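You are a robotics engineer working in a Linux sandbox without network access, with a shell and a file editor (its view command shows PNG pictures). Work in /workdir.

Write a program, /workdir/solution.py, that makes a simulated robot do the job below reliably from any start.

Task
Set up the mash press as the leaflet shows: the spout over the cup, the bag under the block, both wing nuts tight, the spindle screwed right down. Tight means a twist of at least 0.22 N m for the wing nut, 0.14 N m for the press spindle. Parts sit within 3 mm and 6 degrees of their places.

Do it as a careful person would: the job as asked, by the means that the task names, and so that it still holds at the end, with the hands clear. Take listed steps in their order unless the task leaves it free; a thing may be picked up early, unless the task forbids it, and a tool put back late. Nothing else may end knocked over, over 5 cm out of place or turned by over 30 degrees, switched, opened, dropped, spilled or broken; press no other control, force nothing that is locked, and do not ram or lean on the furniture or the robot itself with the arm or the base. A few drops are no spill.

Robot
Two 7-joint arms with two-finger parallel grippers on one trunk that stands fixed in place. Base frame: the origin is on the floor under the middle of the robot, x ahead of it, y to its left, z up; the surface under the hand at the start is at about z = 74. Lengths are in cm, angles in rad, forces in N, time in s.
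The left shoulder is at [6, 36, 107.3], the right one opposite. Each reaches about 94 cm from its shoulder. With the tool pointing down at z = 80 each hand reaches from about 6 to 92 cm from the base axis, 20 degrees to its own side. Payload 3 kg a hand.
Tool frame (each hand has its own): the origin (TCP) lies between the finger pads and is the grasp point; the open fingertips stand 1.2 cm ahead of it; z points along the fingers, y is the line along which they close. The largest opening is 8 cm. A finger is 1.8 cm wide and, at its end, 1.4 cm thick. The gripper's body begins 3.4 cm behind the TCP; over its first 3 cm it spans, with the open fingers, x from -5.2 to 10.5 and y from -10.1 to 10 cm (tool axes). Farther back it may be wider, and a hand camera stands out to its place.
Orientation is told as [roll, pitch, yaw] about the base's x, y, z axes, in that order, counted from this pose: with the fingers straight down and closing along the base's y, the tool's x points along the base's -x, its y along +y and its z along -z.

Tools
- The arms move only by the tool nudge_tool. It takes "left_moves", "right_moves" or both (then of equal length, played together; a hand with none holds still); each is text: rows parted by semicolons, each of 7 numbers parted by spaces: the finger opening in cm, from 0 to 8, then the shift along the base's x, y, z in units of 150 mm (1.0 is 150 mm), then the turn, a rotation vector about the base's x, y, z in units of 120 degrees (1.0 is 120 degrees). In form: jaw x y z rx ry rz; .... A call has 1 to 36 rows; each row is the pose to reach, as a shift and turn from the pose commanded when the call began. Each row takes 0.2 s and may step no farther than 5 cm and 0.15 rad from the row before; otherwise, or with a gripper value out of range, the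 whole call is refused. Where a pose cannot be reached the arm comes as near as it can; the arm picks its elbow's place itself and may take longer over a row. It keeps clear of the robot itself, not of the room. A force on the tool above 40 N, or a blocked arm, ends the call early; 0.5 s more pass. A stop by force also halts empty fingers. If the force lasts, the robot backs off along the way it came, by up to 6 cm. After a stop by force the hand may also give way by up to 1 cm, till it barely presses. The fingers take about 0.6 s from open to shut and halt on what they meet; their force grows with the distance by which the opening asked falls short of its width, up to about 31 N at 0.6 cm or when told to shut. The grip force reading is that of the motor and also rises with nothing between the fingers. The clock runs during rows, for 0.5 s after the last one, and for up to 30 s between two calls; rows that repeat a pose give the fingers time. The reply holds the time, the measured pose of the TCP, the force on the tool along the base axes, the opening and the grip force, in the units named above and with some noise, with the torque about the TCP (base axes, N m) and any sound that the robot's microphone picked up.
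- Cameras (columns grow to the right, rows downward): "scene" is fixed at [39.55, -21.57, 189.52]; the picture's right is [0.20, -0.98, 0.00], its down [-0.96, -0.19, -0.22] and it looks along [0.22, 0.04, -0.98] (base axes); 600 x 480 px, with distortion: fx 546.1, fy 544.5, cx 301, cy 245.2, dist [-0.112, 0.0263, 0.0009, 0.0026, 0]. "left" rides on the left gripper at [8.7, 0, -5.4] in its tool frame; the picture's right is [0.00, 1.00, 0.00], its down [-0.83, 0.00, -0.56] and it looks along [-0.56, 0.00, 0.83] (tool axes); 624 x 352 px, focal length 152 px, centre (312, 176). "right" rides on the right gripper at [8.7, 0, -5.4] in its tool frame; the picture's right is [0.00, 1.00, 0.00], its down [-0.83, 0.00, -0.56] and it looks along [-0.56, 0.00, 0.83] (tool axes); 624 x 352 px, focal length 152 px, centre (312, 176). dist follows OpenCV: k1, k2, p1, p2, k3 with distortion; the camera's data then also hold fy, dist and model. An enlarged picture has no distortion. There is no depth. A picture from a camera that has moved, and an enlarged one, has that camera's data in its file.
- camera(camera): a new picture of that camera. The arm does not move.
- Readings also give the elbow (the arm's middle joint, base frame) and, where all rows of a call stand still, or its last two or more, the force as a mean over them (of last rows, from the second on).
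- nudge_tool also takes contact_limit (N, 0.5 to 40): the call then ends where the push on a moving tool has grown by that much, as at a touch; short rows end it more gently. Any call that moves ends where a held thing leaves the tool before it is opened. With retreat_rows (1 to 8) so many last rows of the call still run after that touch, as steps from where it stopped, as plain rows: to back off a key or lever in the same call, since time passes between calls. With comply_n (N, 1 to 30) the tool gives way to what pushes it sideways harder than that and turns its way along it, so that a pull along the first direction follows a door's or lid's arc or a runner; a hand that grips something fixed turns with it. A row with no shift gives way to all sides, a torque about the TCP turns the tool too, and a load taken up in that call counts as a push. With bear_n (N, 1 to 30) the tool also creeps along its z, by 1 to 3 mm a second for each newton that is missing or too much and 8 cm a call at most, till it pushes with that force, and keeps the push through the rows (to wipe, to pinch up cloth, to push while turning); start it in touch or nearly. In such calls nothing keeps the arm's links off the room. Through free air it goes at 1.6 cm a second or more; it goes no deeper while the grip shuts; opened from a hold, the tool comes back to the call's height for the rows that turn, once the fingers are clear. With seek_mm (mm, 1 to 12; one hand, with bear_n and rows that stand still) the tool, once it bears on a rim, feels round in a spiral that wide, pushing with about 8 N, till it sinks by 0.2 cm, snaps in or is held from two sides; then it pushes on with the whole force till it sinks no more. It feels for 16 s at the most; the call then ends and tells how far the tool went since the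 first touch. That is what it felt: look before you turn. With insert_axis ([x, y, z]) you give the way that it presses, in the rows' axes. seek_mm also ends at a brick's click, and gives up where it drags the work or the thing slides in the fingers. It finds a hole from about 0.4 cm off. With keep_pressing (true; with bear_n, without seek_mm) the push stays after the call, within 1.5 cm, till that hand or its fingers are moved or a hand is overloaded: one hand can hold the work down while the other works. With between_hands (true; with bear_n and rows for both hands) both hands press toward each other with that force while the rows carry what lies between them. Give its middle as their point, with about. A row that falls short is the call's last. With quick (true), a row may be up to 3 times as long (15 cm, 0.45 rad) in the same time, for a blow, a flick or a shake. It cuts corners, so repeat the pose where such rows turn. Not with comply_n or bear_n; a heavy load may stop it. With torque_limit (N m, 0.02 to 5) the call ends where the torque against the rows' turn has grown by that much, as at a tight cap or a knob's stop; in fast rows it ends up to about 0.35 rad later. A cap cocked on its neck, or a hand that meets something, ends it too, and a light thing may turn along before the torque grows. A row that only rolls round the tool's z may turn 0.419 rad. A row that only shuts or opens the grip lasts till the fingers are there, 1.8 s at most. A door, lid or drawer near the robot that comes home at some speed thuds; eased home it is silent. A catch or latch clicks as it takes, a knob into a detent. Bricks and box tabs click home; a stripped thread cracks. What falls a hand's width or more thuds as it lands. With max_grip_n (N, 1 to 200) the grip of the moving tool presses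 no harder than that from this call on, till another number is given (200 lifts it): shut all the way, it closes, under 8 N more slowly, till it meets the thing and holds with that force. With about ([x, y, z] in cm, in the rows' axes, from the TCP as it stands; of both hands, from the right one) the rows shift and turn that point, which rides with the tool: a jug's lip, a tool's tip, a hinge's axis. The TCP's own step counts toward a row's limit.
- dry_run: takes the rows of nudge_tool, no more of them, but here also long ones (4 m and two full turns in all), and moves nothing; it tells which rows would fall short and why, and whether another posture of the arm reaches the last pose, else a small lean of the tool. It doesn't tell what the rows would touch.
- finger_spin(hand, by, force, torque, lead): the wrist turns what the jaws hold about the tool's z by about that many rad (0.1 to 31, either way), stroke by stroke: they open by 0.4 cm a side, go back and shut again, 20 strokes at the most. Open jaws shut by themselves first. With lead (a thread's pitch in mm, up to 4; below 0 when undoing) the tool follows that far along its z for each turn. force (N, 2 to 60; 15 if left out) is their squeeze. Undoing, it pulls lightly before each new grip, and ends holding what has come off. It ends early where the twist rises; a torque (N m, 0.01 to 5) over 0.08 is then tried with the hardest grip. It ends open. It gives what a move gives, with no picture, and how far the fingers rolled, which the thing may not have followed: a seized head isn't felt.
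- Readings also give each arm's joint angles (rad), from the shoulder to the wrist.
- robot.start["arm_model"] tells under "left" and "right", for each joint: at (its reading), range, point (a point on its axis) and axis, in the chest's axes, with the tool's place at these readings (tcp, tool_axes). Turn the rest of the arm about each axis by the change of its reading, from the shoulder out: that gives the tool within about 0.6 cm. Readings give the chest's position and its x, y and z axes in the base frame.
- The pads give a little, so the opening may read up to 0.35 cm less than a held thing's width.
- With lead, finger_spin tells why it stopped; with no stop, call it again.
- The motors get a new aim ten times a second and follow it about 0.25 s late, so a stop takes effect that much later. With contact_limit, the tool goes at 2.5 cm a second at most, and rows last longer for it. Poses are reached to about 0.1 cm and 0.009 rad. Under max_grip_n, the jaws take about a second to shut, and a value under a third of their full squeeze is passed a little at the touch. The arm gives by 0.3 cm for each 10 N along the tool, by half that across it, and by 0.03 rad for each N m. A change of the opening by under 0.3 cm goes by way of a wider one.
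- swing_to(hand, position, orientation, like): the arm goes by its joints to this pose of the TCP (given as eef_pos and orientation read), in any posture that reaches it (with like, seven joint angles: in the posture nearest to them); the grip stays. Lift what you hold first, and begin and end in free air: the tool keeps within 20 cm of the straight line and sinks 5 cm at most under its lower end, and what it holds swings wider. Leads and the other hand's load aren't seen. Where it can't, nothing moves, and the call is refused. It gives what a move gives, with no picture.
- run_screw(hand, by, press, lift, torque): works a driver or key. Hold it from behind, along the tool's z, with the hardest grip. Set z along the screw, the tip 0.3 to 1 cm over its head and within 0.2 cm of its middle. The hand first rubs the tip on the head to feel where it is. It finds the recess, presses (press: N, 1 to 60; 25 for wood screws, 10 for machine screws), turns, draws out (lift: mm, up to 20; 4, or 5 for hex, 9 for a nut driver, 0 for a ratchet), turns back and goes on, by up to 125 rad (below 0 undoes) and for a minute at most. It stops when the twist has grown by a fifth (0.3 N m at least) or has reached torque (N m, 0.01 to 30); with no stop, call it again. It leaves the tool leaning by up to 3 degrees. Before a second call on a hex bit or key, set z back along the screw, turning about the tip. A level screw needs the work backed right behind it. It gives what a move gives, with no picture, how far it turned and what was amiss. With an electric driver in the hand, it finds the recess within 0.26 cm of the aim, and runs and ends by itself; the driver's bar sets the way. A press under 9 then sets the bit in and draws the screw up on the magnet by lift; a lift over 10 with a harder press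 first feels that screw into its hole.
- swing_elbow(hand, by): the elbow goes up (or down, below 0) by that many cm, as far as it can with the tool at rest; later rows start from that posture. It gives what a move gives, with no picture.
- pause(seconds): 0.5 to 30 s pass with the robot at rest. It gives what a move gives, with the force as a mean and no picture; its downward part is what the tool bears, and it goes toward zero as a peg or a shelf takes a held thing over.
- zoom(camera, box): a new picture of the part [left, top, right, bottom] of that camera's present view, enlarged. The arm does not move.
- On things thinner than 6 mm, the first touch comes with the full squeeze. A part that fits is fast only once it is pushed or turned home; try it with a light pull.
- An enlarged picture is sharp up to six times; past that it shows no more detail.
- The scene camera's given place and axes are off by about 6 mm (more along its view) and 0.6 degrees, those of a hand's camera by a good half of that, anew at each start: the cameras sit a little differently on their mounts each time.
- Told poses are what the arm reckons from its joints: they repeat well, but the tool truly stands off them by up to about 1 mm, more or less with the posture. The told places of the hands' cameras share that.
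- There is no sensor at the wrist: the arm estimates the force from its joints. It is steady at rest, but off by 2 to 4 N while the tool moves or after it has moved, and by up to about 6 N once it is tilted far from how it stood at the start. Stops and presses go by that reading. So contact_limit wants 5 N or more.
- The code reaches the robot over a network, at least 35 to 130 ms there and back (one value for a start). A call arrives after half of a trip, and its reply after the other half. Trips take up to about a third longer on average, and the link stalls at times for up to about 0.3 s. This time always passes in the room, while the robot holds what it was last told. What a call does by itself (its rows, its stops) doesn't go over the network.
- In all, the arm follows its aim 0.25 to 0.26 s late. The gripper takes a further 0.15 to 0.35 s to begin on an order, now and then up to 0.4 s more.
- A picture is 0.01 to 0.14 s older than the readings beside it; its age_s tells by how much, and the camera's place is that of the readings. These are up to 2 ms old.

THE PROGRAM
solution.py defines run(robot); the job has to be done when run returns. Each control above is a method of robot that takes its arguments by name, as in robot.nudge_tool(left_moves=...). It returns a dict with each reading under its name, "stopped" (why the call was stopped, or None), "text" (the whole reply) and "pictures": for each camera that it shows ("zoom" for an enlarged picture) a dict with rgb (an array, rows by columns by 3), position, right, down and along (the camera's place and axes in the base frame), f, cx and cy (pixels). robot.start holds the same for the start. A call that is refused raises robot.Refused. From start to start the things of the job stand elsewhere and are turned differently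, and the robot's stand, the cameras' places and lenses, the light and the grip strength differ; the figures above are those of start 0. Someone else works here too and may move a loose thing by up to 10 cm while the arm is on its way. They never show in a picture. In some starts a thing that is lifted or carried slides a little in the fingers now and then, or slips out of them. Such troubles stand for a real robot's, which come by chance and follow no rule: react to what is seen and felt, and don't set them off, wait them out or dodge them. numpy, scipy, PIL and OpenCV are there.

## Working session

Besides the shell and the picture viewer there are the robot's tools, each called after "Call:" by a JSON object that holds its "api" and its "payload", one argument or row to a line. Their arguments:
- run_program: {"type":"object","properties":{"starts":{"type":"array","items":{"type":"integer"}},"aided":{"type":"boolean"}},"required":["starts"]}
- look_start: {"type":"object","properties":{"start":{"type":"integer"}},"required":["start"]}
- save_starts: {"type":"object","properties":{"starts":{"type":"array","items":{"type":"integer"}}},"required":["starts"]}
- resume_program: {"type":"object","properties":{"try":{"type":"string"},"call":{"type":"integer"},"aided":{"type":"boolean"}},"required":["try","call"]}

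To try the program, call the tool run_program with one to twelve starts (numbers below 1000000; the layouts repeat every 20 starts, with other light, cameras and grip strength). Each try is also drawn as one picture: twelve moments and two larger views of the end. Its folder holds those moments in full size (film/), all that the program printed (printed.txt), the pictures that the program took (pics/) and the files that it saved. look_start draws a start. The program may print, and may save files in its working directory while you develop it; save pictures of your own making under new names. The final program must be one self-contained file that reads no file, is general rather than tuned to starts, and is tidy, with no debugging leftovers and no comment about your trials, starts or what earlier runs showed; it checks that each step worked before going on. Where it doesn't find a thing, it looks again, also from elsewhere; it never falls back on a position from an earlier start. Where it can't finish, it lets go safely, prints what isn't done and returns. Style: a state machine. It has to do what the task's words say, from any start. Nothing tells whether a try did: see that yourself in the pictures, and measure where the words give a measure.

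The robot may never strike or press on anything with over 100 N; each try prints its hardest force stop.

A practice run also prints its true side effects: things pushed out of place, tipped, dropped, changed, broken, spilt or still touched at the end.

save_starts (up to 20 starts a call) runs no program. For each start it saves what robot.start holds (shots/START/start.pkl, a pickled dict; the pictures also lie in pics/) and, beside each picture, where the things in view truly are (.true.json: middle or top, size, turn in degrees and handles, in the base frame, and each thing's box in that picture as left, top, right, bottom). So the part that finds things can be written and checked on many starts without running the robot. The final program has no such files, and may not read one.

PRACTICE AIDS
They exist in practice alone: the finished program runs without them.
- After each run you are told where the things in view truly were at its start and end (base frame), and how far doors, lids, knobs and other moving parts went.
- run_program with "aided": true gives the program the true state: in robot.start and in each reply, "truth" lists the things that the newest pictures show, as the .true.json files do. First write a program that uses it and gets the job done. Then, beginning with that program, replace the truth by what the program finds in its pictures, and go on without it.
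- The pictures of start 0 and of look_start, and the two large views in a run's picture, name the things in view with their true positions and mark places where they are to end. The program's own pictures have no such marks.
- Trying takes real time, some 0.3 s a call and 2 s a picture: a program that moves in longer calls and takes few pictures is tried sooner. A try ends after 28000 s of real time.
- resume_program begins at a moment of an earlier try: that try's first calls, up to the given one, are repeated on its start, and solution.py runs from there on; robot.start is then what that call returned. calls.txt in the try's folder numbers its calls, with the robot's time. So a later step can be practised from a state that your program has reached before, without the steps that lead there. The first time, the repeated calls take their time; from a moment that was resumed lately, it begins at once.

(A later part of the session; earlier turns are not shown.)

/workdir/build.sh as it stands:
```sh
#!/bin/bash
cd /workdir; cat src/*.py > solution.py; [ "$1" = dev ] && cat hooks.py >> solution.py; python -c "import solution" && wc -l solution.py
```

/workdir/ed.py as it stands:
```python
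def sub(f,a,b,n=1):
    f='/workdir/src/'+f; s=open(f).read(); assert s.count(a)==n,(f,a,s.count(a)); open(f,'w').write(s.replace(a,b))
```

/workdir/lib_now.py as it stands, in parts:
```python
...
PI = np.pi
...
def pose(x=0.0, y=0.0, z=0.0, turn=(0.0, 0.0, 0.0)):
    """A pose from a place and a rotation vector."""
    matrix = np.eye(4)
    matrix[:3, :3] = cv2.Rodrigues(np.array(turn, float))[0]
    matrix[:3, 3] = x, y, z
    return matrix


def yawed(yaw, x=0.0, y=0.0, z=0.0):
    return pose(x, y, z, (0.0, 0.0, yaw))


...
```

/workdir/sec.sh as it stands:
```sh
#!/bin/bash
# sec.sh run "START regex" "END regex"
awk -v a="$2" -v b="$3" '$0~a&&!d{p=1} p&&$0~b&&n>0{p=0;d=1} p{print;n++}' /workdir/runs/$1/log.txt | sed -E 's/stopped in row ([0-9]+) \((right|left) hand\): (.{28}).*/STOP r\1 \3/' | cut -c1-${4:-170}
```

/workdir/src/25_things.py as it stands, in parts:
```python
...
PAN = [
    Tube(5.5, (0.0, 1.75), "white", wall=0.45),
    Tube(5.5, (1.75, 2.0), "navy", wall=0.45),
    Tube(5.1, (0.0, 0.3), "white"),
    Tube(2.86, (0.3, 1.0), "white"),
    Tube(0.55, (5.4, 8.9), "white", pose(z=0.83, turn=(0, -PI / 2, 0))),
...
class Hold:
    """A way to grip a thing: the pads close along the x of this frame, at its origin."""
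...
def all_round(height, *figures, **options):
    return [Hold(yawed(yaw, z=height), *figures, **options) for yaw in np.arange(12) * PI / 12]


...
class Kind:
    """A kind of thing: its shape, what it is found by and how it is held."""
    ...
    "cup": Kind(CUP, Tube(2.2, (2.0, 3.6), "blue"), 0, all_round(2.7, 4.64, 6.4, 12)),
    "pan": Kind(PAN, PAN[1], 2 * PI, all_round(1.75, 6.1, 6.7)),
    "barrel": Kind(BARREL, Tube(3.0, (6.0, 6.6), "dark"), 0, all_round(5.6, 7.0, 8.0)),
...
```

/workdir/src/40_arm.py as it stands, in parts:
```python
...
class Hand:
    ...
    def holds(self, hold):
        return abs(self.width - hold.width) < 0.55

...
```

```bash
cd /workdir && python - <<'E'
from ed import sub
sub('25_things.py','''    "pan": Kind(PAN, PAN[1], 2 * PI, all_round(1.75, 6.1, 6.7)),''','''    "pan": Kind(PAN, PAN[1], 2 * PI, all_round(1.75, 6.1, 6.7) + [
        Hold(yawed(yaw) @ pose(-5.27, z=1.9), 0.4, 1.6, seats=False, risk=0.3)
        for yaw in np.arange(1, 12) * PI / 6]),''')
sub('40_arm.py','''        return abs(self.width - hold.width) < 0.55''','''        return abs(self.width - hold.width) < min(0.55, 0.6 * hold.width)''')
E
./build.sh dev; cat dev.json
```

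```text
1586 solution.py
{}
```

Call:
{"api": "run_program", "payload": {
  "starts": [2,3,5,8,9,10,12,13,16,17,18,19],
  "aided": true
}}

```text
start 2: the simulator could not run this start; take another

start 3: the program ran to its end; ended at 949 s after 440 calls; force stops 0; side effects: none; picture: runs/037_start3/film.png
truly, at the start (base frame, cm): drip cup middle [52.7, -7.1, 75.8], turned 9.0 degrees; drip pan middle [52.7, 8.5, 75.0], turned -137.0 degrees; perforated barrel middle [82.0, 4.4, 77.3], turned 77.0 degrees; cassava mash bag middle [80.6, 14.4, 76.6], turned -42.0 degrees; pressing block middle [81.2, -33.2, 75.8], turned -66.0 degrees; cross beam middle [47.7, -30.3, 75.4], turned 62.0 degrees; wing nut middle [59.3, -23.7, 75.2], turned 89.0 degrees; wing nut middle [68.2, -30.0, 75.2], turned 23.0 degrees; press spindle middle [62.8, -44.5, 75.5], turned -157.0 degrees; new millstone middle [64.6, -57.5, 76.5], turned -80.0 degrees; spindle holder middle [78.1, -43.5, 75.8], turned -90.0 degrees
truly, at the end (base frame, cm): drip cup middle [62.0, -14.0, 76.4], turned -34.0 degrees; drip pan middle [70.3, -13.8, 79.5], turned -91.0 degrees; perforated barrel middle [72.1, -13.9, 82.2], turned -38.0 degrees; cassava mash bag middle [72.2, -13.8, 82.0], turned -54.0 degrees; pressing block middle [72.0, -13.9, 86.4], turned -87.0 degrees; cross beam middle [72.1, -13.9, 91.4], turned 90.0 degrees; wing nut middle [72.1, -6.2, 93.2], turned 7.0 degrees; wing nut middle [72.1, -21.8, 93.2], turned 1.0 degrees; press spindle middle [72.1, -13.9, 93.3], turned 107.0 degrees
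The press is set up.

start 5: the program ran to its end; ended at 901 s after 414 calls; force stops 0; side effects: none; picture: runs/037_start5/film.png
truly, at the start (base frame, cm): drip cup middle [51.6, -12.2, 75.8], turned -78.0 degrees; drip pan middle [61.0, 17.2, 75.0], turned 175.0 degrees; perforated barrel middle [69.1, 1.9, 77.3], turned 97.0 degrees; cassava mash bag middle [56.0, -2.6, 76.6], turned -26.0 degrees; pressing block middle [73.1, -39.3, 75.8], turned -79.0 degrees; cross beam middle [49.0, -39.9, 75.4], turned 154.0 degrees; wing nut middle [63.4, -39.6, 75.2], turned -146.0 degrees; wing nut middle [61.9, -51.0, 75.2], turned -37.0 degrees; press spindle middle [89.6, -49.6, 75.5], turned 30.0 degrees
truly, at the end (base frame, cm): drip cup middle [57.0, -19.0, 76.4], turned -170.0 degrees; drip pan middle [65.4, -19.6, 79.5], turned -71.0 degrees; perforated barrel middle [67.1, -19.0, 82.2], turned 82.0 degrees; cassava mash bag middle [67.2, -18.9, 82.0], turned -28.0 degrees; pressing block middle [67.2, -18.9, 86.4], turned -48.0 degrees; cross beam middle [67.0, -19.0, 91.4], turned -90.0 degrees; wing nut middle [67.1, -26.8, 93.2], turned 169.0 degrees; wing nut middle [67.1, -11.2, 93.2], turned 2.0 degrees; press spindle middle [67.0, -19.0, 93.2], turned -135.0 degrees
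The press is set up.

start 8: the program ran to its end; ended at 1079 s after 476 calls; force stops 0; side effects: none; picture: runs/037_start8/film.png
truly, at the start (base frame, cm): drip cup middle [50.6, -6.7, 75.8], turned -69.0 degrees; drip pan middle [62.5, 11.7, 75.0], turned 169.0 degrees; perforated barrel middle [84.1, -1.3, 77.3], turned -70.0 degrees; cassava mash bag middle [79.1, 11.3, 76.6], turned 4.0 degrees; pressing block middle [83.8, -32.1, 75.8], turned -1.0 degrees; cross beam middle [51.5, -28.1, 75.4], turned 121.0 degrees; wing nut middle [65.0, -29.8, 75.2], turned 0.0 degrees; wing nut middle [62.8, -33.7, 75.2], turned 172.0 degrees; press spindle middle [70.7, -39.7, 75.5], turned -134.0 degrees
truly, at the end (base frame, cm): drip cup middle [62.0, -14.0, 76.4], turned -112.0 degrees; drip pan middle [70.4, -13.9, 79.5], turned -91.0 degrees; perforated barrel middle [72.2, -13.9, 82.2], turned 117.0 degrees; cassava mash bag middle [72.4, -13.8, 82.0], turned -22.0 degrees; pressing block middle [72.2, -14.0, 86.4], turned 2.0 degrees; cross beam middle [72.1, -14.0, 91.4], turned 90.0 degrees; wing nut middle [72.0, -6.2, 93.2], turned -52.0 degrees; wing nut middle [72.0, -21.8, 93.2], turned -25.0 degrees; press spindle middle [72.1, -14.0, 93.2], turned 101.0 degrees
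The press is set up.

start 9: the program ran to its end; ended at 669 s after 238 calls; force stops 0; side effects: none; picture: runs/037_start9/film.png
truly, at the start (base frame, cm): drip cup middle [55.4, -8.6, 75.8], turned 133.0 degrees; drip pan middle [62.7, 7.9, 75.0], turned -146.0 degrees; perforated barrel middle [78.3, -10.7, 77.3], turned 39.0 degrees; cassava mash bag middle [79.2, 10.1, 76.6], turned -128.0 degrees; pressing block middle [73.9, -37.9, 75.8], turned 128.0 degrees; cross beam middle [44.5, -31.9, 75.4], turned 27.0 degrees; wing nut middle [62.6, -36.2, 75.2], turned -135.0 degrees; wing nut middle [60.6, -45.6, 75.2], turned -162.0 degrees; press spindle middle [83.9, -46.9, 75.5], turned -4.0 degrees
truly, at the end (base frame, cm): drip cup middle [57.1, -18.9, 76.4], turned 97.0 degrees; drip pan middle [82.0, -6.1, 78.0], turned -30.0 degrees; perforated barrel middle [78.2, -10.6, 77.3], turned 39.0 degrees; cassava mash bag middle [79.2, 10.1, 76.6], turned -128.0 degrees; pressing block middle [73.9, -37.9, 75.8], turned 128.0 degrees; cross beam middle [44.5, -31.9, 75.4], turned 27.0 degrees; wing nut middle [62.6, -36.2, 75.2], turned -135.0 degrees; wing nut middle [60.6, -45.6, 75.2], turned -162.0 degrees; press spindle middle [83.9, -46.9, 75.5], turned -4.0 degrees
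cup: it is not where it was
pan: it slipped from the fingers
pan: not found on the table
pan: it is not in its seat
pan: not found on the table
pan: it is not in its seat
pan: not found on the table
pan: it is not in its seat
pan: not found on the table
pan: it is not in its seat
pan: not found on the table
pan: it is not in its seat
pan: not found on the table
pan: it is not in its seat
Not done: pan, barrel, bag, block, beam, nut, nut, spindle

start 10: the program ran to its end; ended at 944 s after 435 calls; force stops 0; side effects: none; picture: runs/037_start10/film.png
truly, at the start (base frame, cm): drip cup middle [53.9, -15.0, 75.8], turned 37.0 degrees; drip pan middle [62.4, 20.2, 75.0], turned 100.0 degrees; perforated barrel middle [67.1, 2.7, 77.3], turned 46.0 degrees; cassava mash bag middle [82.7, 8.7, 76.6], turned 58.0 degrees; pressing block middle [82.9, -32.0, 75.8], turned 173.0 degrees; cross beam middle [54.3, -41.6, 75.4], turned 21.0 degrees; wing nut middle [70.3, -31.7, 75.2], turned 100.0 degrees; wing nut middle [67.6, -41.0, 75.2], turned -94.0 degrees; press spindle middle [78.0, -48.1, 75.5], turned 109.0 degrees
truly, at the end (base frame, cm): drip cup middle [62.1, -14.0, 76.4], turned 26.0 degrees; drip pan middle [70.4, -14.0, 79.5], turned -90.0 degrees; perforated barrel middle [72.1, -13.9, 82.2], turned 29.0 degrees; cassava mash bag middle [72.1, -13.8, 82.0], turned -28.0 degrees; pressing block middle [72.1, -13.9, 86.4], turned 160.0 degrees; cross beam middle [72.1, -14.0, 91.4], turned 90.0 degrees; wing nut middle [72.1, -21.8, 93.2], turned -5.0 degrees; wing nut middle [72.1, -6.2, 93.2], turned 177.0 degrees; press spindle middle [72.1, -14.0, 93.2], turned 101.0 degrees
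The press is set up.

start 12: the program ran to its end; ended at 578 s after 233 calls; force stops 0; side effects: none; picture: runs/037_start12/film.png
truly, at the start (base frame, cm): drip cup middle [56.9, -8.4, 75.8], turned 42.0 degrees; drip pan middle [60.7, 6.6, 75.0], turned -24.0 degrees; perforated barrel middle [79.8, 11.8, 77.3], turned 61.0 degrees; cassava mash bag middle [69.4, 21.8, 76.6], turned -129.0 degrees; pressing block middle [83.4, -30.4, 75.8], turned -104.0 degrees; cross beam middle [42.7, -26.4, 75.4], turned 61.0 degrees; wing nut middle [69.4, -38.3, 75.2], turned 166.0 degrees; wing nut middle [68.5, -45.4, 75.2], turned 5.0 degrees; press spindle middle [93.5, -45.2, 75.5], turned -174.0 degrees
truly, at the end (base frame, cm): drip cup middle [62.0, -14.0, 76.4], turned 70.0 degrees; drip pan middle [62.2, 5.0, 75.0], turned -166.0 degrees; perforated barrel middle [79.8, 11.8, 77.3], turned 61.0 degrees; cassava mash bag middle [69.4, 21.8, 76.6], turned -129.0 degrees; pressing block middle [83.4, -30.4, 75.8], turned -104.0 degrees; cross beam middle [42.7, -26.4, 75.4], turned 61.0 degrees; wing nut middle [69.4, -38.3, 75.2], turned 166.0 degrees; wing nut middle [68.5, -45.4, 75.2], turned 5.0 degrees; press spindle middle [93.5, -45.2, 75.5], turned -174.0 degrees
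pan: it slipped from the fingers
pan: not found on the table
pan: it is not in its seat
pan: not found on the table
pan: it is not in its seat
pan: not found on the table
pan: it is not in its seat
pan: not found on the table
pan: it is not in its seat
pan: not found on the table
pan: it is not in its seat
pan: not found on the table
pan: it is not in its seat
Not done: pan, barrel, bag, block, beam, nut, nut, spindle

start 13: the program ran to its end; ended at 1132 s after 525 calls; force stops 0; side effects: none; picture: runs/037_start13/film.png
truly, at the start (base frame, cm): drip cup middle [59.4, -4.6, 75.8], turned -36.0 degrees; drip pan middle [54.7, 11.7, 75.0], turned 43.0 degrees; perforated barrel middle [82.8, 7.2, 77.3], turned -180.0 degrees; cassava mash bag middle [73.4, 18.4, 76.6], turned -14.0 degrees; pressing block middle [83.9, -22.6, 75.8], turned 63.0 degrees; cross beam middle [45.2, -26.0, 75.4], turned 166.0 degrees; wing nut middle [65.2, -31.5, 75.2], turned 77.0 degrees; wing nut middle [58.5, -38.3, 75.2], turned 13.0 degrees; press spindle middle [80.3, -33.4, 75.5], turned 56.0 degrees
truly, at the end (base frame, cm): drip cup middle [62.1, -14.0, 76.4], turned -145.0 degrees; drip pan middle [70.4, -14.0, 79.5], turned -89.0 degrees; perforated barrel middle [72.2, -14.0, 82.2], turned 69.0 degrees; cassava mash bag middle [72.1, -14.1, 82.0], turned -38.0 degrees; pressing block middle [72.2, -14.0, 86.4], turned 30.0 degrees; cross beam middle [72.2, -14.0, 91.4], turned -90.0 degrees; wing nut middle [72.1, -6.2, 93.2], turned 4.0 degrees; wing nut middle [72.1, -21.8, 93.2], turned -4.0 degrees; press spindle middle [72.2, -14.0, 93.2], turned 102.0 degrees
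The press is set up.

start 16: the simulator could not run this start; take another

start 17: the program ran to its end; ended at 1148 s after 560 calls; force stops 0; side effects: none; picture: runs/037_start17/film.png
truly, at the start (base frame, cm): drip cup middle [46.6, -11.2, 75.8], turned -166.0 degrees; drip pan middle [54.2, 6.3, 75.0], turned 82.0 degrees; perforated barrel middle [79.1, -14.5, 77.3], turned -178.0 degrees; cassava mash bag middle [73.2, 0.2, 76.6], turned -65.0 degrees; pressing block middle [77.8, -37.9, 75.8], turned -130.0 degrees; cross beam middle [45.0, -27.6, 75.4], turned 130.0 degrees; wing nut middle [59.1, -42.0, 75.2], turned -126.0 degrees; wing nut middle [63.4, -51.5, 75.2], turned 148.0 degrees; press spindle middle [81.3, -49.6, 75.5], turned 177.0 degrees; new millstone middle [59.6, -62.5, 76.5], turned -80.0 degrees
truly, at the end (base frame, cm): drip cup middle [57.0, -18.9, 76.4], turned 143.0 degrees; drip pan middle [65.4, -19.0, 79.5], turned -89.0 degrees; perforated barrel middle [67.1, -18.9, 82.2], turned -160.0 degrees; cassava mash bag middle [67.1, -19.0, 82.0], turned -58.0 degrees; pressing block middle [67.2, -18.8, 86.4], turned -93.0 degrees; cross beam middle [67.1, -19.0, 91.4], turned -90.0 degrees; wing nut middle [67.1, -26.8, 93.2], turned 169.0 degrees; wing nut middle [67.1, -11.2, 93.2], turned 165.0 degrees; press spindle middle [67.1, -19.0, 93.2], turned -135.0 degrees
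bag: it slipped from the fingers
nut: it does not go in
The press is set up.

start 18: the program ran to its end; ended at 1002 s after 525 calls; force stops 0; side effects: none; picture: runs/037_start18/film.png
truly, at the start (base frame, cm): drip cup middle [58.0, 2.8, 75.8], turned -140.0 degrees; drip pan middle [61.0, 18.4, 75.0], turned 33.0 degrees; perforated barrel middle [75.8, 7.0, 77.3], turned 116.0 degrees; cassava mash bag middle [88.1, 15.5, 76.6], turned -72.0 degrees; pressing block middle [81.1, -30.3, 75.8], turned 12.0 degrees; cross beam middle [52.3, -12.0, 75.4], turned -56.0 degrees; wing nut middle [62.0, -34.8, 75.2], turned -154.0 degrees; wing nut middle [58.8, -40.7, 75.2], turned -94.0 degrees; press spindle middle [93.8, -42.2, 75.5], turned -43.0 degrees; new millstone middle [64.6, -57.5, 76.5], turned -80.0 degrees; thumb nut middle [58.1, -67.5, 74.8], turned 90.0 degrees; spindle holder middle [78.0, -43.5, 75.8], turned -90.0 degrees
truly, at the end (base frame, cm): drip cup middle [62.1, -14.0, 76.4], turned 170.0 degrees; drip pan middle [70.3, -14.0, 79.5], turned -90.0 degrees; perforated barrel middle [72.1, -14.0, 82.2], turned 136.0 degrees; cassava mash bag middle [72.2, -13.8, 82.0], turned 138.0 degrees; pressing block middle [72.1, -13.9, 86.4], turned 117.0 degrees; cross beam middle [72.1, -13.9, 91.4], turned -90.0 degrees; wing nut middle [72.1, -21.8, 93.2], turned 162.0 degrees; wing nut middle [72.1, -6.2, 93.2], turned -178.0 degrees; press spindle middle [72.1, -13.9, 93.2], turned 101.0 degrees
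pan: it slipped from the fingers
pan: it slipped from the fingers
spindle: it slipped from the fingers
The press is set up.

start 19: the program ran to its end; ended at 944 s after 449 calls; force stops 0; side effects: none; picture: runs/037_start19/film.png
truly, at the start (base frame, cm): drip cup middle [55.1, -2.6, 75.8], turned -141.0 degrees; drip pan middle [52.0, 13.8, 75.0], turned -94.0 degrees; perforated barrel middle [82.4, -26.6, 77.3], turned 66.0 degrees; cassava mash bag middle [74.2, 18.8, 76.6], turned 143.0 degrees; pressing block middle [76.2, -38.9, 75.8], turned -44.0 degrees; cross beam middle [59.9, -40.2, 75.4], turned -92.0 degrees; wing nut middle [66.9, -34.8, 75.2], turned 82.0 degrees; wing nut middle [69.8, -48.6, 75.2], turned -92.0 degrees; press spindle middle [83.5, -45.5, 75.5], turned 21.0 degrees
truly, at the end (base frame, cm): drip cup middle [62.0, -18.9, 76.4], turned 170.0 degrees; drip pan middle [70.4, -18.9, 79.5], turned -90.0 degrees; perforated barrel middle [72.1, -18.9, 82.2], turned 146.0 degrees; cassava mash bag middle [72.2, -18.8, 82.0], turned 113.0 degrees; pressing block middle [72.1, -18.8, 86.4], turned -19.0 degrees; cross beam middle [72.1, -18.9, 91.4], turned -90.0 degrees; wing nut middle [72.1, -26.8, 93.2], turned -9.0 degrees; wing nut middle [72.1, -11.2, 93.2], turned 169.0 degrees; press spindle middle [72.1, -18.9, 93.2], turned 112.0 degrees
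block: it slipped from the fingers
nut: it slipped from the fingers
The press is set up.
```

```bash
cd /workdir; ls -d runs/037*; python summ.py 037; for s in 2 16; do ls runs/037_start$s; tail -5 runs/037_start$s/log.txt | cut -c1-200; done
```

```text
runs/037_start10
runs/037_start12
runs/037_start13
runs/037_start16
runs/037_start17
runs/037_start18
runs/037_start19
runs/037_start2
runs/037_start3
runs/037_start5
runs/037_start8
runs/037_start9
037_start10 cuR7 paR2 baR11 baL3> baR10 blR11 beR0 nuR0 nuR0 spR13> spR0 | misses {}
     [@374] spindle slid 0.33 change [-0.03 0.2  0.08 -0.65 -0.1  0.08] 
     [@434] The press is set up.
037_start12 cuR5 paR9 | misses {}
     [@55] pan: it slipped from the fingers
     [@85] pan: not found on the table
     [@85] pan: it is not in its seat
     [@113] pan: not found on the table
     [@113] pan: it is not in its seat
     [@141] pan: not found on the table
     [@141] pan: it is not in its seat
     [@170] pan: not found on the table
     [@170] pan: it is not in its seat
     [@199] pan: not found on the table
     [@199] pan: it is not in its seat
     [@227] pan: not found on the table
     [@227] pan: it is not in its seat
     [@232] Not done: pan, barrel, bag, block, beam, nut, nut, spindle
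037_start13 cuR2 paR2 baL5> baR11 baL4> baR11 blR0 beR0 nuR0 nuR0 spR9> spR0 | misses {'nut': 3, 'spindle': 10}
     [@410] spindle slid 0.48 change [-0.13 0.44 -0.15 1.04 0.65 0.03] 
     [@524] The press is set up.
037_start16  | misses {}
037_start17 cuR10 paR3 baR8 baR10 baR9 blR7 beR0 nuR0 nuR0 nuR3> nuR0 spR13> spR0 | misses {'nut': 14}
     [@90] bag: it slipped from the fingers
     [@120] block slid 0.31 change [-0.03 -0.01 -0.12 0.23 3.2 -0.17] 
     [@265] nut slid 0.34 change [ 0.23 0.01 -0.1 -0.09 -6.18 0.06] 
     [@320] nut: it does not go in
     [@559] The press is set up.
037_start18 cuR10 paR3 paL1> paR2 paR2 baR9 baL4> baR10 blR2 beR0 nuR0 nuR0 spR2> spR0 spR0 | misses {}
     [@56] pan: it slipped from the fingers
     [@85] pan: it slipped from the fingers
     [@152] bag slid 0.35 change [ 0.06 -0.05 -0.26 -0.7 -1.36 0.63] 
     [@169] block slid 0.65 change [ 0.02 0.06 -0.43 3.  2.25 -0.05] 
     [@415] spindle: it slipped from the fingers
     [@524] The press is set up.
037_start19 cuR10 paR9 baR4 baL4> baR11 blR6 blR9 beR0 nuR0 nuR3> nuR0 spR12> spR0 | misses {}
     [@124] block: it slipped from the fingers
     [@137] block slid 0.26 change [ 0.01 0.07 0.01 -1.92 2.48 -0.02] 
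     [@154] beam slid 0.49 change [-0.01 0.03 -0.47 0.01 0.52 -0.3 ] 
     [@263] nut: it slipped from the fingers
     [@276] nut slid 0.3 change [ 0.15 0.01 -0.16 4.83 -1.65 -0.72] 
     [@383] spindle slid 0.3 change [-0.03 0.18 -0.02 -0.58 0.57 -0.16] 
     [@448] The press is set up.
037_start2  | misses {}
037_start3 cuR10 paR9 baL3> baR11 baL3> baR11 blR0 beR0 nuR0 nuR0 spR9> spR0 | misses {}
     [@180] ('INSPECT', 'nut') belief 0.44
     [@254] ('INSPECT', 'nut') belief 0.44
     [@375] spindle slid 0.4 change [ 0.02 0.15 0.08 -1.32 -0.06 0.01] 
     [@439] The press is set up.
037_start5 cuR2 paR2 baR9 baR9 blR9 beR0 nuR0 nuR0 spR11> spR0 | misses {}
     [@56] pan slid 0.34 change [-0.03 -0.09 0.08 -0.51 0.5  1.4 ] 
     [@107] block slid 0.29 change [-0.07 0.01 -0.06 -2.67 2.91 0.07] 
     [@413] The press is set up.
037_start8 cuR10 paR2 baL6> baR11 baL4> baR10 blR9 beR0 nuR3> nuR0 nuR0 spR9> spR0 | misses {'spindle': 3}
     [@383] spindle slid 0.5 change [-0.06 0.5 -0.05 0.96 0.09 0.08] 
     [@393] spindle slid 0.27 change [ 0.05 0.26 -0.05 1.58 -0.1 -0.19] 
     [@398] spindle slid 0.37 change [ 0.04 -0.35 0.12 -1.92 -0.03 -0.19] 
     [@475] The press is set up.
037_start9 cuR9 cuR9 paR9 | misses {}
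     [@32] cup: it is not where it was
     [@61] pan: it slipped from the fingers
     [@91] pan: not found on the table
     [@91] pan: it is not in its seat
     [@119] pan: not found on the table
     [@119] pan: it is not in its seat
     [@147] pan: not found on the table
     [@147] pan: it is not in its seat
     [@175] pan: not found on the table
     [@175] pan: it is not in its seat
     [@204] pan: not found on the table
     [@204] pan: it is not in its seat
     [@232] pan: not found on the table
     [@232] pan: it is not in its seat
     [@237] Not done: pan, barrel, bag, block, beam, nut, nut, spindle
first.pkl
log.txt
pics
printed.txt
snaps.pkl
solution.py
   #23 t=42 r n36 p=[61.97, -21.99, 106.04] o=[-0.005, 0.0, -1.297] F=[0.3, -0.9, -0.1] Tz=0.11 w=7.99 el=138 q5=-0.0 
   #25 t=52 r n6 p=[67.07, -18.99, 100.56] o=[0.002, 0.003, -1.304] F=[0.3, -2.0, -0.5] Tz=-0.01 w=7.99 el=135 q5=-0.0 
   #27 t=56 r n16 p=[67.01, -18.97, 100.62] o=[-0.002, -0.002, 0.273] F=[0.6, -1.1, 0.5] Tz=-0.14 w=7.99 el=135 q5=-0.1 
   #29 t=60 r n16 p=[67.09, -19.02, 100.54] o=[0.0, -0.005, 1.841] F=[0.4, -0.1, -0.7] Tz=-0.03 w=7.99 el=134 q5=-0.2 
   #31 t=64 r n16 p=[67.04, -18.99, 100.52] o=[0.003, 0.004, -2.871] F=[0.7, 0.2, -0.3] Tz=-0.06 w=7.99 el=134 q5=-0.3 
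first.pkl
log.txt
pics
printed.txt
snaps.pkl
solution.py
   #23 t=43 r n36 p=[61.95, -21.94, 106.06] o=[0.002, -0.005, -1.297] F=[1.0, 1.8, -0.8] Tz=-0.05 w=8.0 el=138 q5=-0.0 
   #25 t=53 r n7 p=[72.0, -13.96, 100.53] o=[-0.002, -0.002, -1.25] F=[1.1, 0.4, 0.1] Tz=-0.03 w=8.0 el=131 q5=0.0 
   #27 t=57 r n16 p=[72.02, -14.02, 100.53] o=[-0.003, 0.002, 0.319] F=[0.2, 0.3, 0.1] Tz=-0.04 w=8.0 el=131 q5=-0.1 
   #29 t=61 r n16 p=[72.04, -13.99, 100.57] o=[0.004, 0.004, 1.893] F=[1.3, -0.8, -1.4] Tz=-0.06 w=8.0 el=130 q5=-0.3 
   #31 t=65 r n16 p=[72.01, -13.96, 100.61] o=[0.004, 0.002, -2.822] F=[0.2, 1.2, -2.1] Tz=0.12 w=8.0 el=129 q5=-0.4 
```

```bash
cd /workdir && ./sec.sh 037_start5 "== CARRY pan" "== APPROACH bag" 230 | head -70; grep -n -B3 -A3 "left the tool" runs/037_start{9,12,17,18,19}/log.txt | grep -v "== SEARCH\|slipped" | sed 's/runs.037_//; s/stopped in row/STOP/; s/the commanded pose is now the measured one//' | cut -c1-220 | grep -B2 "STOP"
```

```text
== CARRY pan @55 t=117
   #56 t=124 r n26 p=[67.06, -19.2, 83.42] o=[0.003, 0.0, 2.087] F=[-2.7, -0.5, -1.1] Tz=-0.07 w=6.1 el=129 q5=-0.2 
== SEAT pan @56 t=124
   held [ 65.71 -18.62  82.67] tilt 0.2 | true [65.3, -19.1, 82.7] yaw -90.0 tilt 0 err [ 0.41  0.48 -0.03] slid 0.34 change [-0.03 -0.09  0.08 -0.51  0.5   1.4 ] 
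   own  [ 65.47 -18.65  82.87] tilt 1.4 | true [65.3, -19.1, 82.7] yaw -90.0 tilt 0 err [0.17 0.45 0.17]
   #58 t=127 r n4 p=[66.84, -19.18, 82.49] o=[-0.016, 0.0, 2.428] F=[-0.7, -1.4, -0.2] Tz=-0.14 w=6.1 el=129 q5=-0.2 
   #59 t=129 r n5 p=[66.89, -19.11, 81.6] o=[-0.016, 0.0, 2.428] F=[-2.6, 0.1, -0.4] Tz=0.0 w=6.1 el=128 q5=-0.2 
   #60 t=132 r n8 p=[66.95, -19.09, 80.25] o=[-0.007, 0.005, 2.426] F=[-0.5, -0.6, -1.4] Tz=0.02 w=6.1 el=127 q5=-0.3 STOP r8 the force on the tool change
   #61 t=134 r n1 p=[66.95, -19.09, 80.26] o=[-0.007, 0.003, 2.426] F=[-0.3, -0.4, -1.3] Tz=0.0 w=6.72 el=127 q5=-0.3 
   #62 t=135 r n3 p=[66.94, -19.09, 81.77] o=[-0.007, 0.003, 2.426] F=[-1.9, -1.1, -0.7] Tz=-0.24 w=6.72 el=128 q5=-0.2 
== INSPECT pan @62 t=135
   #63 t=139 r n13 p=[67.07, -19.13, 97.54] o=[-0.003, 0.003, 1.372] F=[-1.9, 0.2, -0.1] Tz=-0.08 w=6.72 el=134 q5=-0.1 
   #65 t=144 r n16 p=[67.12, -19.13, 97.57] o=[0.002, -0.002, -0.232] F=[-1.3, -0.4, -0.9] Tz=-0.11 w=6.72 el=134 q5=0.0 
   seen [ 65.2  -19.11  79.7 ] tilt 1.1 | true [65.3, -19.6, 79.5] yaw -71.0 tilt 0 err [-0.1   0.49  0.2 ] off seat [-0.16  0.04  0.23  0.48 -1.04  0.31]
   belief 0.67 edge 0.89 colour 0.54 spill 0.03 views [64, 66]
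== CHOOSE pan @66 t=144
== PLAN barrel @66 t=144
   plan right hold 9 cost 0.0 grasp [69.12  1.87 79.6   1.04 -0.    0.  ] release [ 67.07 -19.13  84.5    0.78  -0.     0.  ] seats True cpu 0.4
== APPROACH barrel @66 t=144
   #67 t=149 r n15 p=[69.09, 1.83, 85.61] o=[0.002, 0.0, 1.032] F=[-1.8, -0.9, 0.9] Tz=-0.14 w=8.01 el=122 q5=-0.2 
   belief 0.71 edge 0.71 colour 0.93 spill 0.12 views [68]
   place [69.15  1.81 77.3 ] tilt 0.0 | true [69.1, 1.9, 77.3] yaw 97.0 tilt 0 err [ 0.05 -0.09  0.  ]
== GRIP barrel @68 t=149
   #69 t=153 r n3 p=[69.14, 1.87, 82.11] o=[0.002, 0.002, 1.032] F=[-2.0, -1.9, 0.8] Tz=-0.01 w=8.01 el=120 q5=-0.2 
   #70 t=156 r n10 p=[69.12, 1.85, 79.65] o=[0.002, 0.002, 1.032] F=[-0.5, -0.9, 0.8] Tz=-0.09 w=8.01 el=119 q5=-0.2 
   #71 t=158 r n1 p=[69.2, 1.82, 79.68] o=[0.001, 0.0, 1.04] F=[-0.9, -1.3, 4.0] Tz=-0.09 w=6.97 el=119 q5=-0.2 
   place [69.18  1.75 77.38] tilt 0.1 | true [69.2, 1.9, 77.3] yaw 96.0 tilt 0 err [-0.02 -0.15  0.08]
== CARRY barrel @72 t=158
   #73 t=164 r n19 p=[67.07, -19.14, 87.54] o=[-0.002, -0.002, 0.787] F=[-2.7, -0.2, -1.5] Tz=0.01 w=6.97 el=131 q5=-0.1 
== SEAT barrel @73 t=164
   held [ 67.04 -19.21  85.24] tilt 0.2 | true [67.1, -19.1, 85.2] yaw 82.0 tilt 0 err [-0.06 -0.11  0.04] slid 0.09 change [-0.01 -0.06  0.05 -0.05 -0.16 -0.03] 
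   own  [ 67.1  -19.19  85.16] tilt 0.4 | true [67.1, -19.1, 85.2] yaw 82.0 tilt 0 err [-0.   -0.09 -0.04]
   #75 t=166 r n2 p=[67.1, -19.11, 86.67] o=[-0.002, -0.002, 0.787] F=[-0.1, 0.2, -1.9] Tz=0.03 w=6.97 el=131 q5=-0.1 
   #76 t=168 r n5 p=[67.12, -19.11, 85.82] o=[-0.002, -0.002, 0.787] F=[-2.4, 1.0, -1.4] Tz=-0.17 w=6.97 el=130 q5=-0.1 
   #77 t=171 r n8 p=[67.1, -19.09, 84.57] o=[0.0, -0.002, 0.785] F=[-1.6, 1.4, 0.7] Tz=-0.07 w=6.97 el=130 q5=-0.1 STOP r7 the force on the tool change
   #78 t=172 r n1 p=[67.1, -19.09, 84.57] o=[0.0, -0.002, 0.787] F=[-1.9, 1.8, 0.6] Tz=-0.09 w=8.01 el=130 q5=-0.1 
   #79 t=173 r n3 p=[67.1, -19.09, 86.08] o=[0.0, -0.002, 0.787] F=[-2.3, 0.2, -0.3] Tz=-0.25 w=8.01 el=130 q5=-0.1 
== INSPECT barrel @79 t=173
   #80 t=176 r n8 p=[67.06, -19.15, 97.55] o=[0.002, 0.004, 1.374] F=[-2.3, -1.1, 0.9] Tz=-0.09 w=8.01 el=134 q5=-0.1 
   #82 t=180 r n16 p=[67.09, -19.13, 97.55] o=[0.0, 0.002, -0.23] F=[-1.0, -1.1, -1.1] Tz=-0.05 w=8.01 el=134 q5=0.0 
   seen [ 67.08 -19.13  82.21] tilt 0.6 | true [67.1, -19.0, 82.2] yaw 82.0 tilt 0 err [-0.02 -0.13  0.01] off seat [ 0.03  0.03  0.01  0.5  -0.33 -8.58]
   belief 0.76 edge 0.77 colour 0.80 spill 0.03 views [81, 83]
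== CHOOSE barrel @83 t=180
== PLAN bag @83 t=180
   plan right hold 9 cost 0.7 grasp [56.08 -2.73 78.4   0.9  -0.    0.  ] release [ 67.1  -19.1   87.2    0.85  -0.     0.  ] seats True cpu 2.7
start9/log.txt-70-   place [62.63  7.92 74.99] tilt 0.3 | true [62.7, 7.9, 75.0] yaw -146.0 tilt 0 err [-0.07  0.02 -0.01]
start9/log.txt-71-== CARRY pan @61 t=148
start9/log.txt:72:   #62 t=152 r n21 p=[67.06, -19.07, 96.44] o=[0.0, 0.007, 0.78] F=[0.0, 0.0, -1.6] Tz=0.02 w=1.08 el=134 q5=-0.0 STOP 18 (right hand): the held thing left the tool;  heard: thud
--
start12/log.txt-59-   place [60.68  6.57 74.98] tilt 0.2 | true [60.7, 6.6, 75.0] yaw -24.0 tilt 0 err [-0.02 -0.03 -0.02]
start12/log.txt-60-== CARRY pan @55 t=135
start12/log.txt:61:   #56 t=139 r n22 p=[67.49, -4.46, 99.97] o=[0.002, 0.0, 1.288] F=[0.7, -1.4, 0.2] Tz=0.02 w=1.09 el=131 q5=-0.2 STOP 14 (right hand): the held thing left the tool;  heard: thud
--
start17/log.txt-114-   place [73.18  0.15 76.57] tilt 0.1 | true [73.2, 0.2, 76.6] yaw -65.0 tilt 0 err [-0.02 -0.05 -0.03]
start17/log.txt-115-== CARRY bag @90 t=198
start17/log.txt:116:   #91 t=200 r n14 p=[73.21, 0.06, 97.75] o=[-0.005, -0.009, 0.731] F=[-1.5, -1.5, 1.6] Tz=-0.25 w=3.93 el=123 q5=-0.3 STOP 7 (right hand): the held thing left the tool; 
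--
start18/log.txt-60-   place [60.97 18.36 74.94] tilt 0.1 | true [61.0, 18.4, 75.0] yaw 33.0 tilt 0 err [-0.03 -0.04 -0.06]
start18/log.txt-61-== CARRY pan @56 t=138
start18/log.txt:62:   #57 t=143 r n30 p=[67.97, -2.47, 100.12] o=[0.003, -0.003, -0.047] F=[1.3, -2.1, -0.7] Tz=-0.09 w=1.12 el=130 q5=0.1 STOP 20 (right hand): the held thing left the tool;  heard: thud
--
start18/log.txt-103-   place [55.51 12.15 75.04] tilt 0.0 | true [55.5, 12.3, 75.0] yaw 109.0 tilt 0 err [ 0.01 -0.15  0.04]
start18/log.txt-104-== CARRY pan @85 t=209
start18/log.txt:105:   #86 t=211 r n36 p=[53.85, 11.78, 80.61] o=[-0.014, 0.005, 2.382] F=[0.5, -0.8, 0.7] Tz=-0.34 w=0.0 el=124 q5=-0.3 STOP 3 (right hand): the held thing left the tool; 
--
start18/log.txt-502-   place [ 52.51 -40.7   75.55] tilt 80.0 | true [52.7, -40.8, 75.5] yaw 37.0 tilt 80 err [-0.19  0.1   0.05]
start18/log.txt-503-== CARRY spindle @415 t=822
start18/log.txt:504:   #416 t=824 r n23 p=[57.57, -39.75, 90.49] o=[0.208, 0.58, -0.688] F=[2.3, -0.8, 3.3] Tz=-0.21 w=0.0 el=133 q5=0.2 STOP 7 (right hand): the held thing left the tool; 
--
start19/log.txt-166-   place [ 76.21 -38.93  75.78] tilt 0.3 | true [76.2, -38.9, 75.8] yaw -44.0 tilt 0 err [ 0.01 -0.03 -0.02]
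start19/log.txt-167-== CARRY block @124 t=282
start19/log.txt:168:   #125 t=285 r n16 p=[76.13, -38.58, 99.31] o=[0.0, -0.004, 0.361] F=[-0.4, 1.2, 0.4] Tz=-0.23 w=0.0 el=130 q5=-0.2 STOP 8 (right hand): the held thing left the tool; 
--
start19/log.txt-333-   place [ 69.82 -48.61  75.2 ] tilt 0.2 | true [69.8, -48.6, 75.2] yaw -92.0 tilt 0 err [ 0.02 -0.01  0.  ]
start19/log.txt-334-== CARRY nut @263 t=565
start19/log.txt:335:   #264 t=570 r n15 p=[55.2, -46.24, 84.05] o=[0.002, -0.004, -1.021] F=[-0.6, 0.1, 0.4] Tz=-0.17 w=0.0 el=135 q5=0.1 STOP 13 (right hand): the held thing left the tool; 
```

View /workdir/runs/037_start9/film.png

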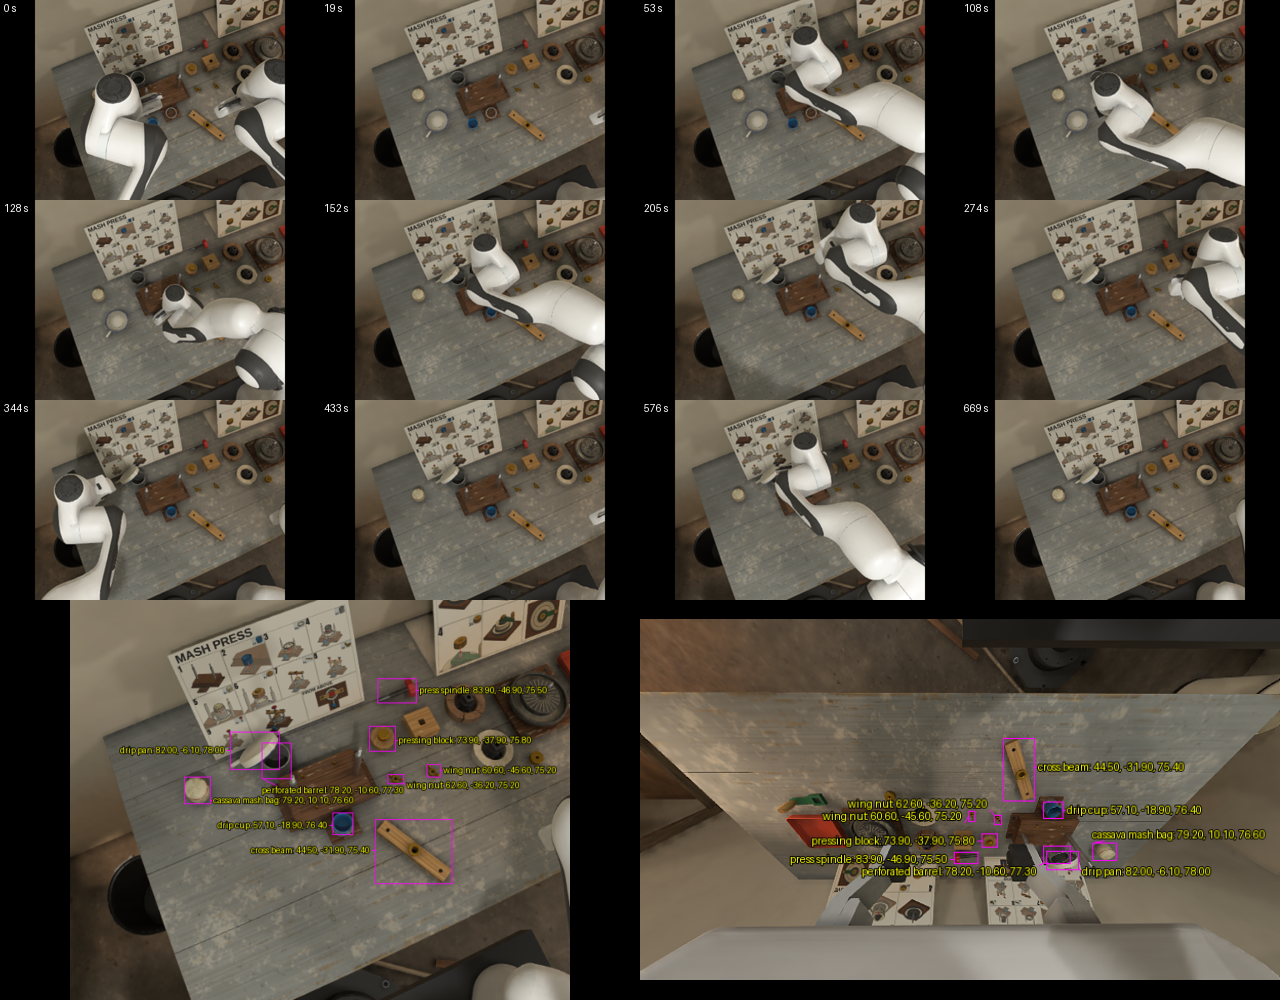

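```bash
cd /workdir && for r in 037_start13 037_start8; do echo $r; awk '/== PLAN spindle/{p=1} p' runs/$r/log.txt | grep -v "^   #" | cut -c1-190 | awk '/INSPECT/{exit} {print}' | tail -42; done
```

```text
037_start13
   own  [ 71.96 -14.13 100.01] tilt 1.1 | true [72.2, -14.1, 100.2] yaw 101.0 tilt 1 err [-0.24 -0.03 -0.19]
   guide [ 72.07 -14.06  89.99  -0.02  -0.46   0.06]
== SEAT spindle @415 t=918
   held [ 72.07 -14.07  99.86] tilt 0.3 | true [72.5, -14.0, 100.1] yaw 101.0 tilt 2 err [-0.43 -0.07 -0.24] slid 0.21 change [-0.03 -0.18  0.1  -1.13  0.15  0.03] 
   own  [ 72.28 -14.04  99.98] tilt 3.5 | true [72.5, -14.0, 100.1] yaw 101.0 tilt 2 err [-0.22 -0.04 -0.12]
   guide [ 72.09 -14.07  89.99  -0.02  -0.46   0.06]
== SEAT spindle @420 t=926
   held [ 72.18 -14.02  99.81] tilt 0.2 | true [72.6, -13.9, 100.1] yaw 101.0 tilt 1 err [-0.42 -0.12 -0.29] slid 0.07 change [-0.05 -0.03 -0.01  0.09  0.01  0.22] 
   own  [ 72.35 -14.02  99.83] tilt 1.7 | true [72.6, -13.9, 100.1] yaw 101.0 tilt 1 err [-0.25 -0.12 -0.27]
   guide [ 72.11 -14.08  89.99  -0.02  -0.46   0.06]
== SEAT spindle @425 t=934
   held [ 72.11 -13.97  99.76] tilt 0.3 | true [72.5, -13.9, 100.0] yaw 102.0 tilt 1 err [-0.39 -0.07 -0.24] slid 0.03 change [ 0.   -0.01 -0.    0.11  0.03 -0.  ] 
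   own  [ 72.26 -13.93  99.79] tilt 2.0 | true [72.5, -13.9, 100.0] yaw 102.0 tilt 1 err [-0.24 -0.03 -0.21]
   guide [ 72.1  -14.05  89.99  -0.02  -0.46   0.06]
== SEAT spindle @430 t=942
   held [ 72.07 -13.84  99.77] tilt 0.3 | true [72.4, -13.8, 100.0] yaw 102.0 tilt 1 err [-0.33 -0.04 -0.23] slid 0.04 change [-0.   -0.02  0.03 -0.01 -0.06  0.05] 
   own  [ 72.22 -13.81  99.83] tilt 2.2 | true [72.4, -13.8, 100.0] yaw 102.0 tilt 1 err [-0.18 -0.01 -0.17]
   guide [ 72.1  -14.04  89.99  -0.02  -0.46   0.06]
== SEAT spindle @435 t=950
   held [ 71.99 -14.07  99.81] tilt 0.3 | true [72.4, -14.0, 100.1] yaw 102.0 tilt 1 err [-0.41 -0.07 -0.29] slid 0.06 change [-0.04 -0.04  0.01 -0.08  0.06  0.11] 
   own  [ 72.16 -14.06  99.84] tilt 2.1 | true [72.4, -14.0, 100.1] yaw 102.0 tilt 1 err [-0.24 -0.06 -0.26]
   guide [ 72.09 -14.05  89.99  -0.02  -0.46   0.06]
== SEAT spindle @440 t=959
   held [ 72.11 -14.19  99.78] tilt 0.3 | true [72.4, -14.1, 100.1] yaw 102.0 tilt 1 err [-0.29 -0.09 -0.32] slid 0.05 change [ 0.04 -0.02  0.03  0.01 -0.26  0.02] 
   own  [ 72.26 -14.13  99.84] tilt 2.3 | true [72.4, -14.1, 100.1] yaw 102.0 tilt 1 err [-0.14 -0.03 -0.26]
   guide [ 72.1  -14.05  89.99  -0.02  -0.46   0.06]
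== SEAT spindle @445 t=968
   held [ 72.22 -14.13  99.79] tilt 0.3 | true [72.5, -14.1, 100.1] yaw 102.0 tilt 0 err [-0.28 -0.03 -0.31] slid 0.11 change [-0.01  0.09  0.06  0.65 -0.18  0.17] 
   own  [ 72.32 -14.12  99.87] tilt 1.6 | true [72.5, -14.1, 100.1] yaw 102.0 tilt 0 err [-0.18 -0.02 -0.23]
   guide [ 72.09 -14.09  89.99  -0.02  -0.46   0.06]
== SEAT spindle @450 t=976
   held [ 72.44 -14.14  99.8 ] tilt 0.2 | true [72.7, -14.1, 100.1] yaw 102.0 tilt 1 err [-0.26 -0.04 -0.3 ] slid 0.07 change [ 0.04  0.05  0.02  0.33 -0.25  0.01] 
   own  [ 72.54 -14.09  99.85] tilt 1.6 | true [72.7, -14.1, 100.1] yaw 102.0 tilt 1 err [-0.16  0.01 -0.25]
   guide [ 72.1  -14.08  89.99  -0.02  -0.46   0.06]
== SEAT spindle @455 t=985
   held [ 72.22 -13.7   99.76] tilt 0.2 | true [72.5, -13.7, 100.0] yaw 102.0 tilt 1 err [-0.28 -0.   -0.24] slid 0.10 change [-0.07  0.04  0.04  0.41  0.09  0.21] 
   own  [ 72.35 -13.73  99.83] tilt 1.8 | true [72.5, -13.7, 100.0] yaw 102.0 tilt 1 err [-0.15 -0.03 -0.17]
   guide [ 72.11 -14.07  89.99  -0.02  -0.46   0.06]
== SEAT spindle @460 t=993
   held [ 71.94 -13.71  99.68] tilt 0.7 | true [72.2, -13.6, 100.0] yaw 102.0 tilt 1 err [-0.26 -0.11 -0.32] slid 0.13 change [ 0.03  0.12  0.05  0.87 -0.22  0.02] 
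   own  [ 72.03 -13.67  99.76] tilt 1.2 | true [72.2, -13.6, 100.0] yaw 102.0 tilt 1 err [-0.17 -0.07 -0.24]
   guide [ 72.1  -14.07  89.99  -0.02  -0.46   0.06]
037_start8
== PLAN spindle @361 t=834
   plan right hold 9 cost 1.3 grasp [ 70.03 -38.75  75.71  -0.74  -0.     0.  ] release [ 53.61 -37.65  75.71   2.4   -0.    -0.  ] seats False cpu 2.8
== APPROACH spindle @361 t=834
   belief 0.60 edge 0.56 colour 0.66 spill 0.01 views [363]
   place [ 70.85 -39.75  75.5 ] tilt 80.0 | true [70.7, -39.7, 75.5] yaw -134.0 tilt 80 err [ 0.15 -0.05 -0.  ]
== GRIP spindle @363 t=844
   place [ 71.18 -39.61  75.48] tilt 80.0 | true [70.7, -39.6, 75.5] yaw -133.0 tilt 80 err [ 0.48 -0.01 -0.02]
== CARRY spindle @367 t=852
== SET_DOWN spindle @368 t=860
== SEARCH spindle @371 t=866
   place [ 52.74 -36.79  75.5 ] tilt 80.0 | true [52.8, -36.9, 75.5] yaw 48.0 tilt 80 err [-0.06  0.11 -0.  ]
== PLAN spindle @375 t=874
   plan right hold 0 cost 1.3 grasp [ 55.86 -39.51  76.23  -0.72   0.49   0.57] release [ 72.12 -13.93  98.6    0.2    0.13  -0.63] seats True cpu 0.3
== APPROACH spindle @375 t=874
   belief 0.58 edge 0.59 colour 0.77 spill 0.14 views [378]
   place [ 52.9  -36.89  75.5 ] tilt 80.0 | true [52.8, -36.9, 75.5] yaw 48.0 tilt 80 err [ 0.1   0.01 -0.  ]
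== GRIP spindle @378 t=880
   place [ 52.73 -36.73  75.49] tilt 79.9 | true [52.8, -36.9, 75.5] yaw 48.0 tilt 80 err [-0.07  0.17 -0.01]
== CARRY spindle @382 t=888
== SEAT spindle @383 t=894
   held [ 72.07 -13.87 100.05] tilt 0.1 | true [72.1, -14.0, 100.2] yaw 101.0 tilt 0 err [-0.03  0.13 -0.15] slid 0.50 change [-0.06  0.5  -0.05  0.96  0.09  0.08] 
   own  [ 71.74 -14.   100.03] tilt 0.3 | true [72.1, -14.0, 100.2] yaw 101.0 tilt 0 err [-0.36  0.   -0.17]
   guide [ 72.04 -13.92  90.01   0.16  -0.89   0.01]
== SEAT spindle @388 t=903
   held [ 72.08 -13.87  99.79] tilt 0.3 | true [72.5, -13.8, 100.0] yaw 101.0 tilt 1 err [-0.42 -0.07 -0.21] slid 0.23 change [ 0.02  0.22 -0.06  1.18 -0.05 -0.09] 
   own  [ 72.03 -13.87  99.77] tilt 0.3 | true [72.5, -13.8, 100.0] yaw 101.0 tilt 1 err [-0.47 -0.07 -0.23]
   guide [ 72.03 -13.92  90.01   0.16  -0.89   0.01]
== SEAT spindle @393 t=911
   held [ 72.18 -13.94  99.77] tilt 0.3 | true [72.6, -13.9, 100.0] yaw 101.0 tilt 1 err [-0.42 -0.04 -0.23] slid 0.27 change [ 0.05  0.26 -0.05  1.58 -0.1  -0.19] 
   own  [ 72.12 -13.91  99.76] tilt 0.8 | true [72.6, -13.9, 100.0] yaw 101.0 tilt 1 err [-0.48 -0.01 -0.24]
   guide [ 72.03 -13.93  90.01   0.16  -0.89   0.01]
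== SEAT spindle @398 t=919
   held [ 72.13 -13.88  99.85] tilt 0.3 | true [72.5, -13.8, 100.1] yaw 102.0 tilt 1 err [-0.37 -0.08 -0.25] slid 0.37 change [ 0.04 -0.35  0.12 -1.92 -0.03 -0.19] 
   own  [ 72.36 -13.8  100.01] tilt 3.2 | true [72.5, -13.8, 100.1] yaw 102.0 tilt 1 err [-0.14  0.   -0.09]
   guide [ 72.07 -13.92  90.01   0.16  -0.89   0.01]
```

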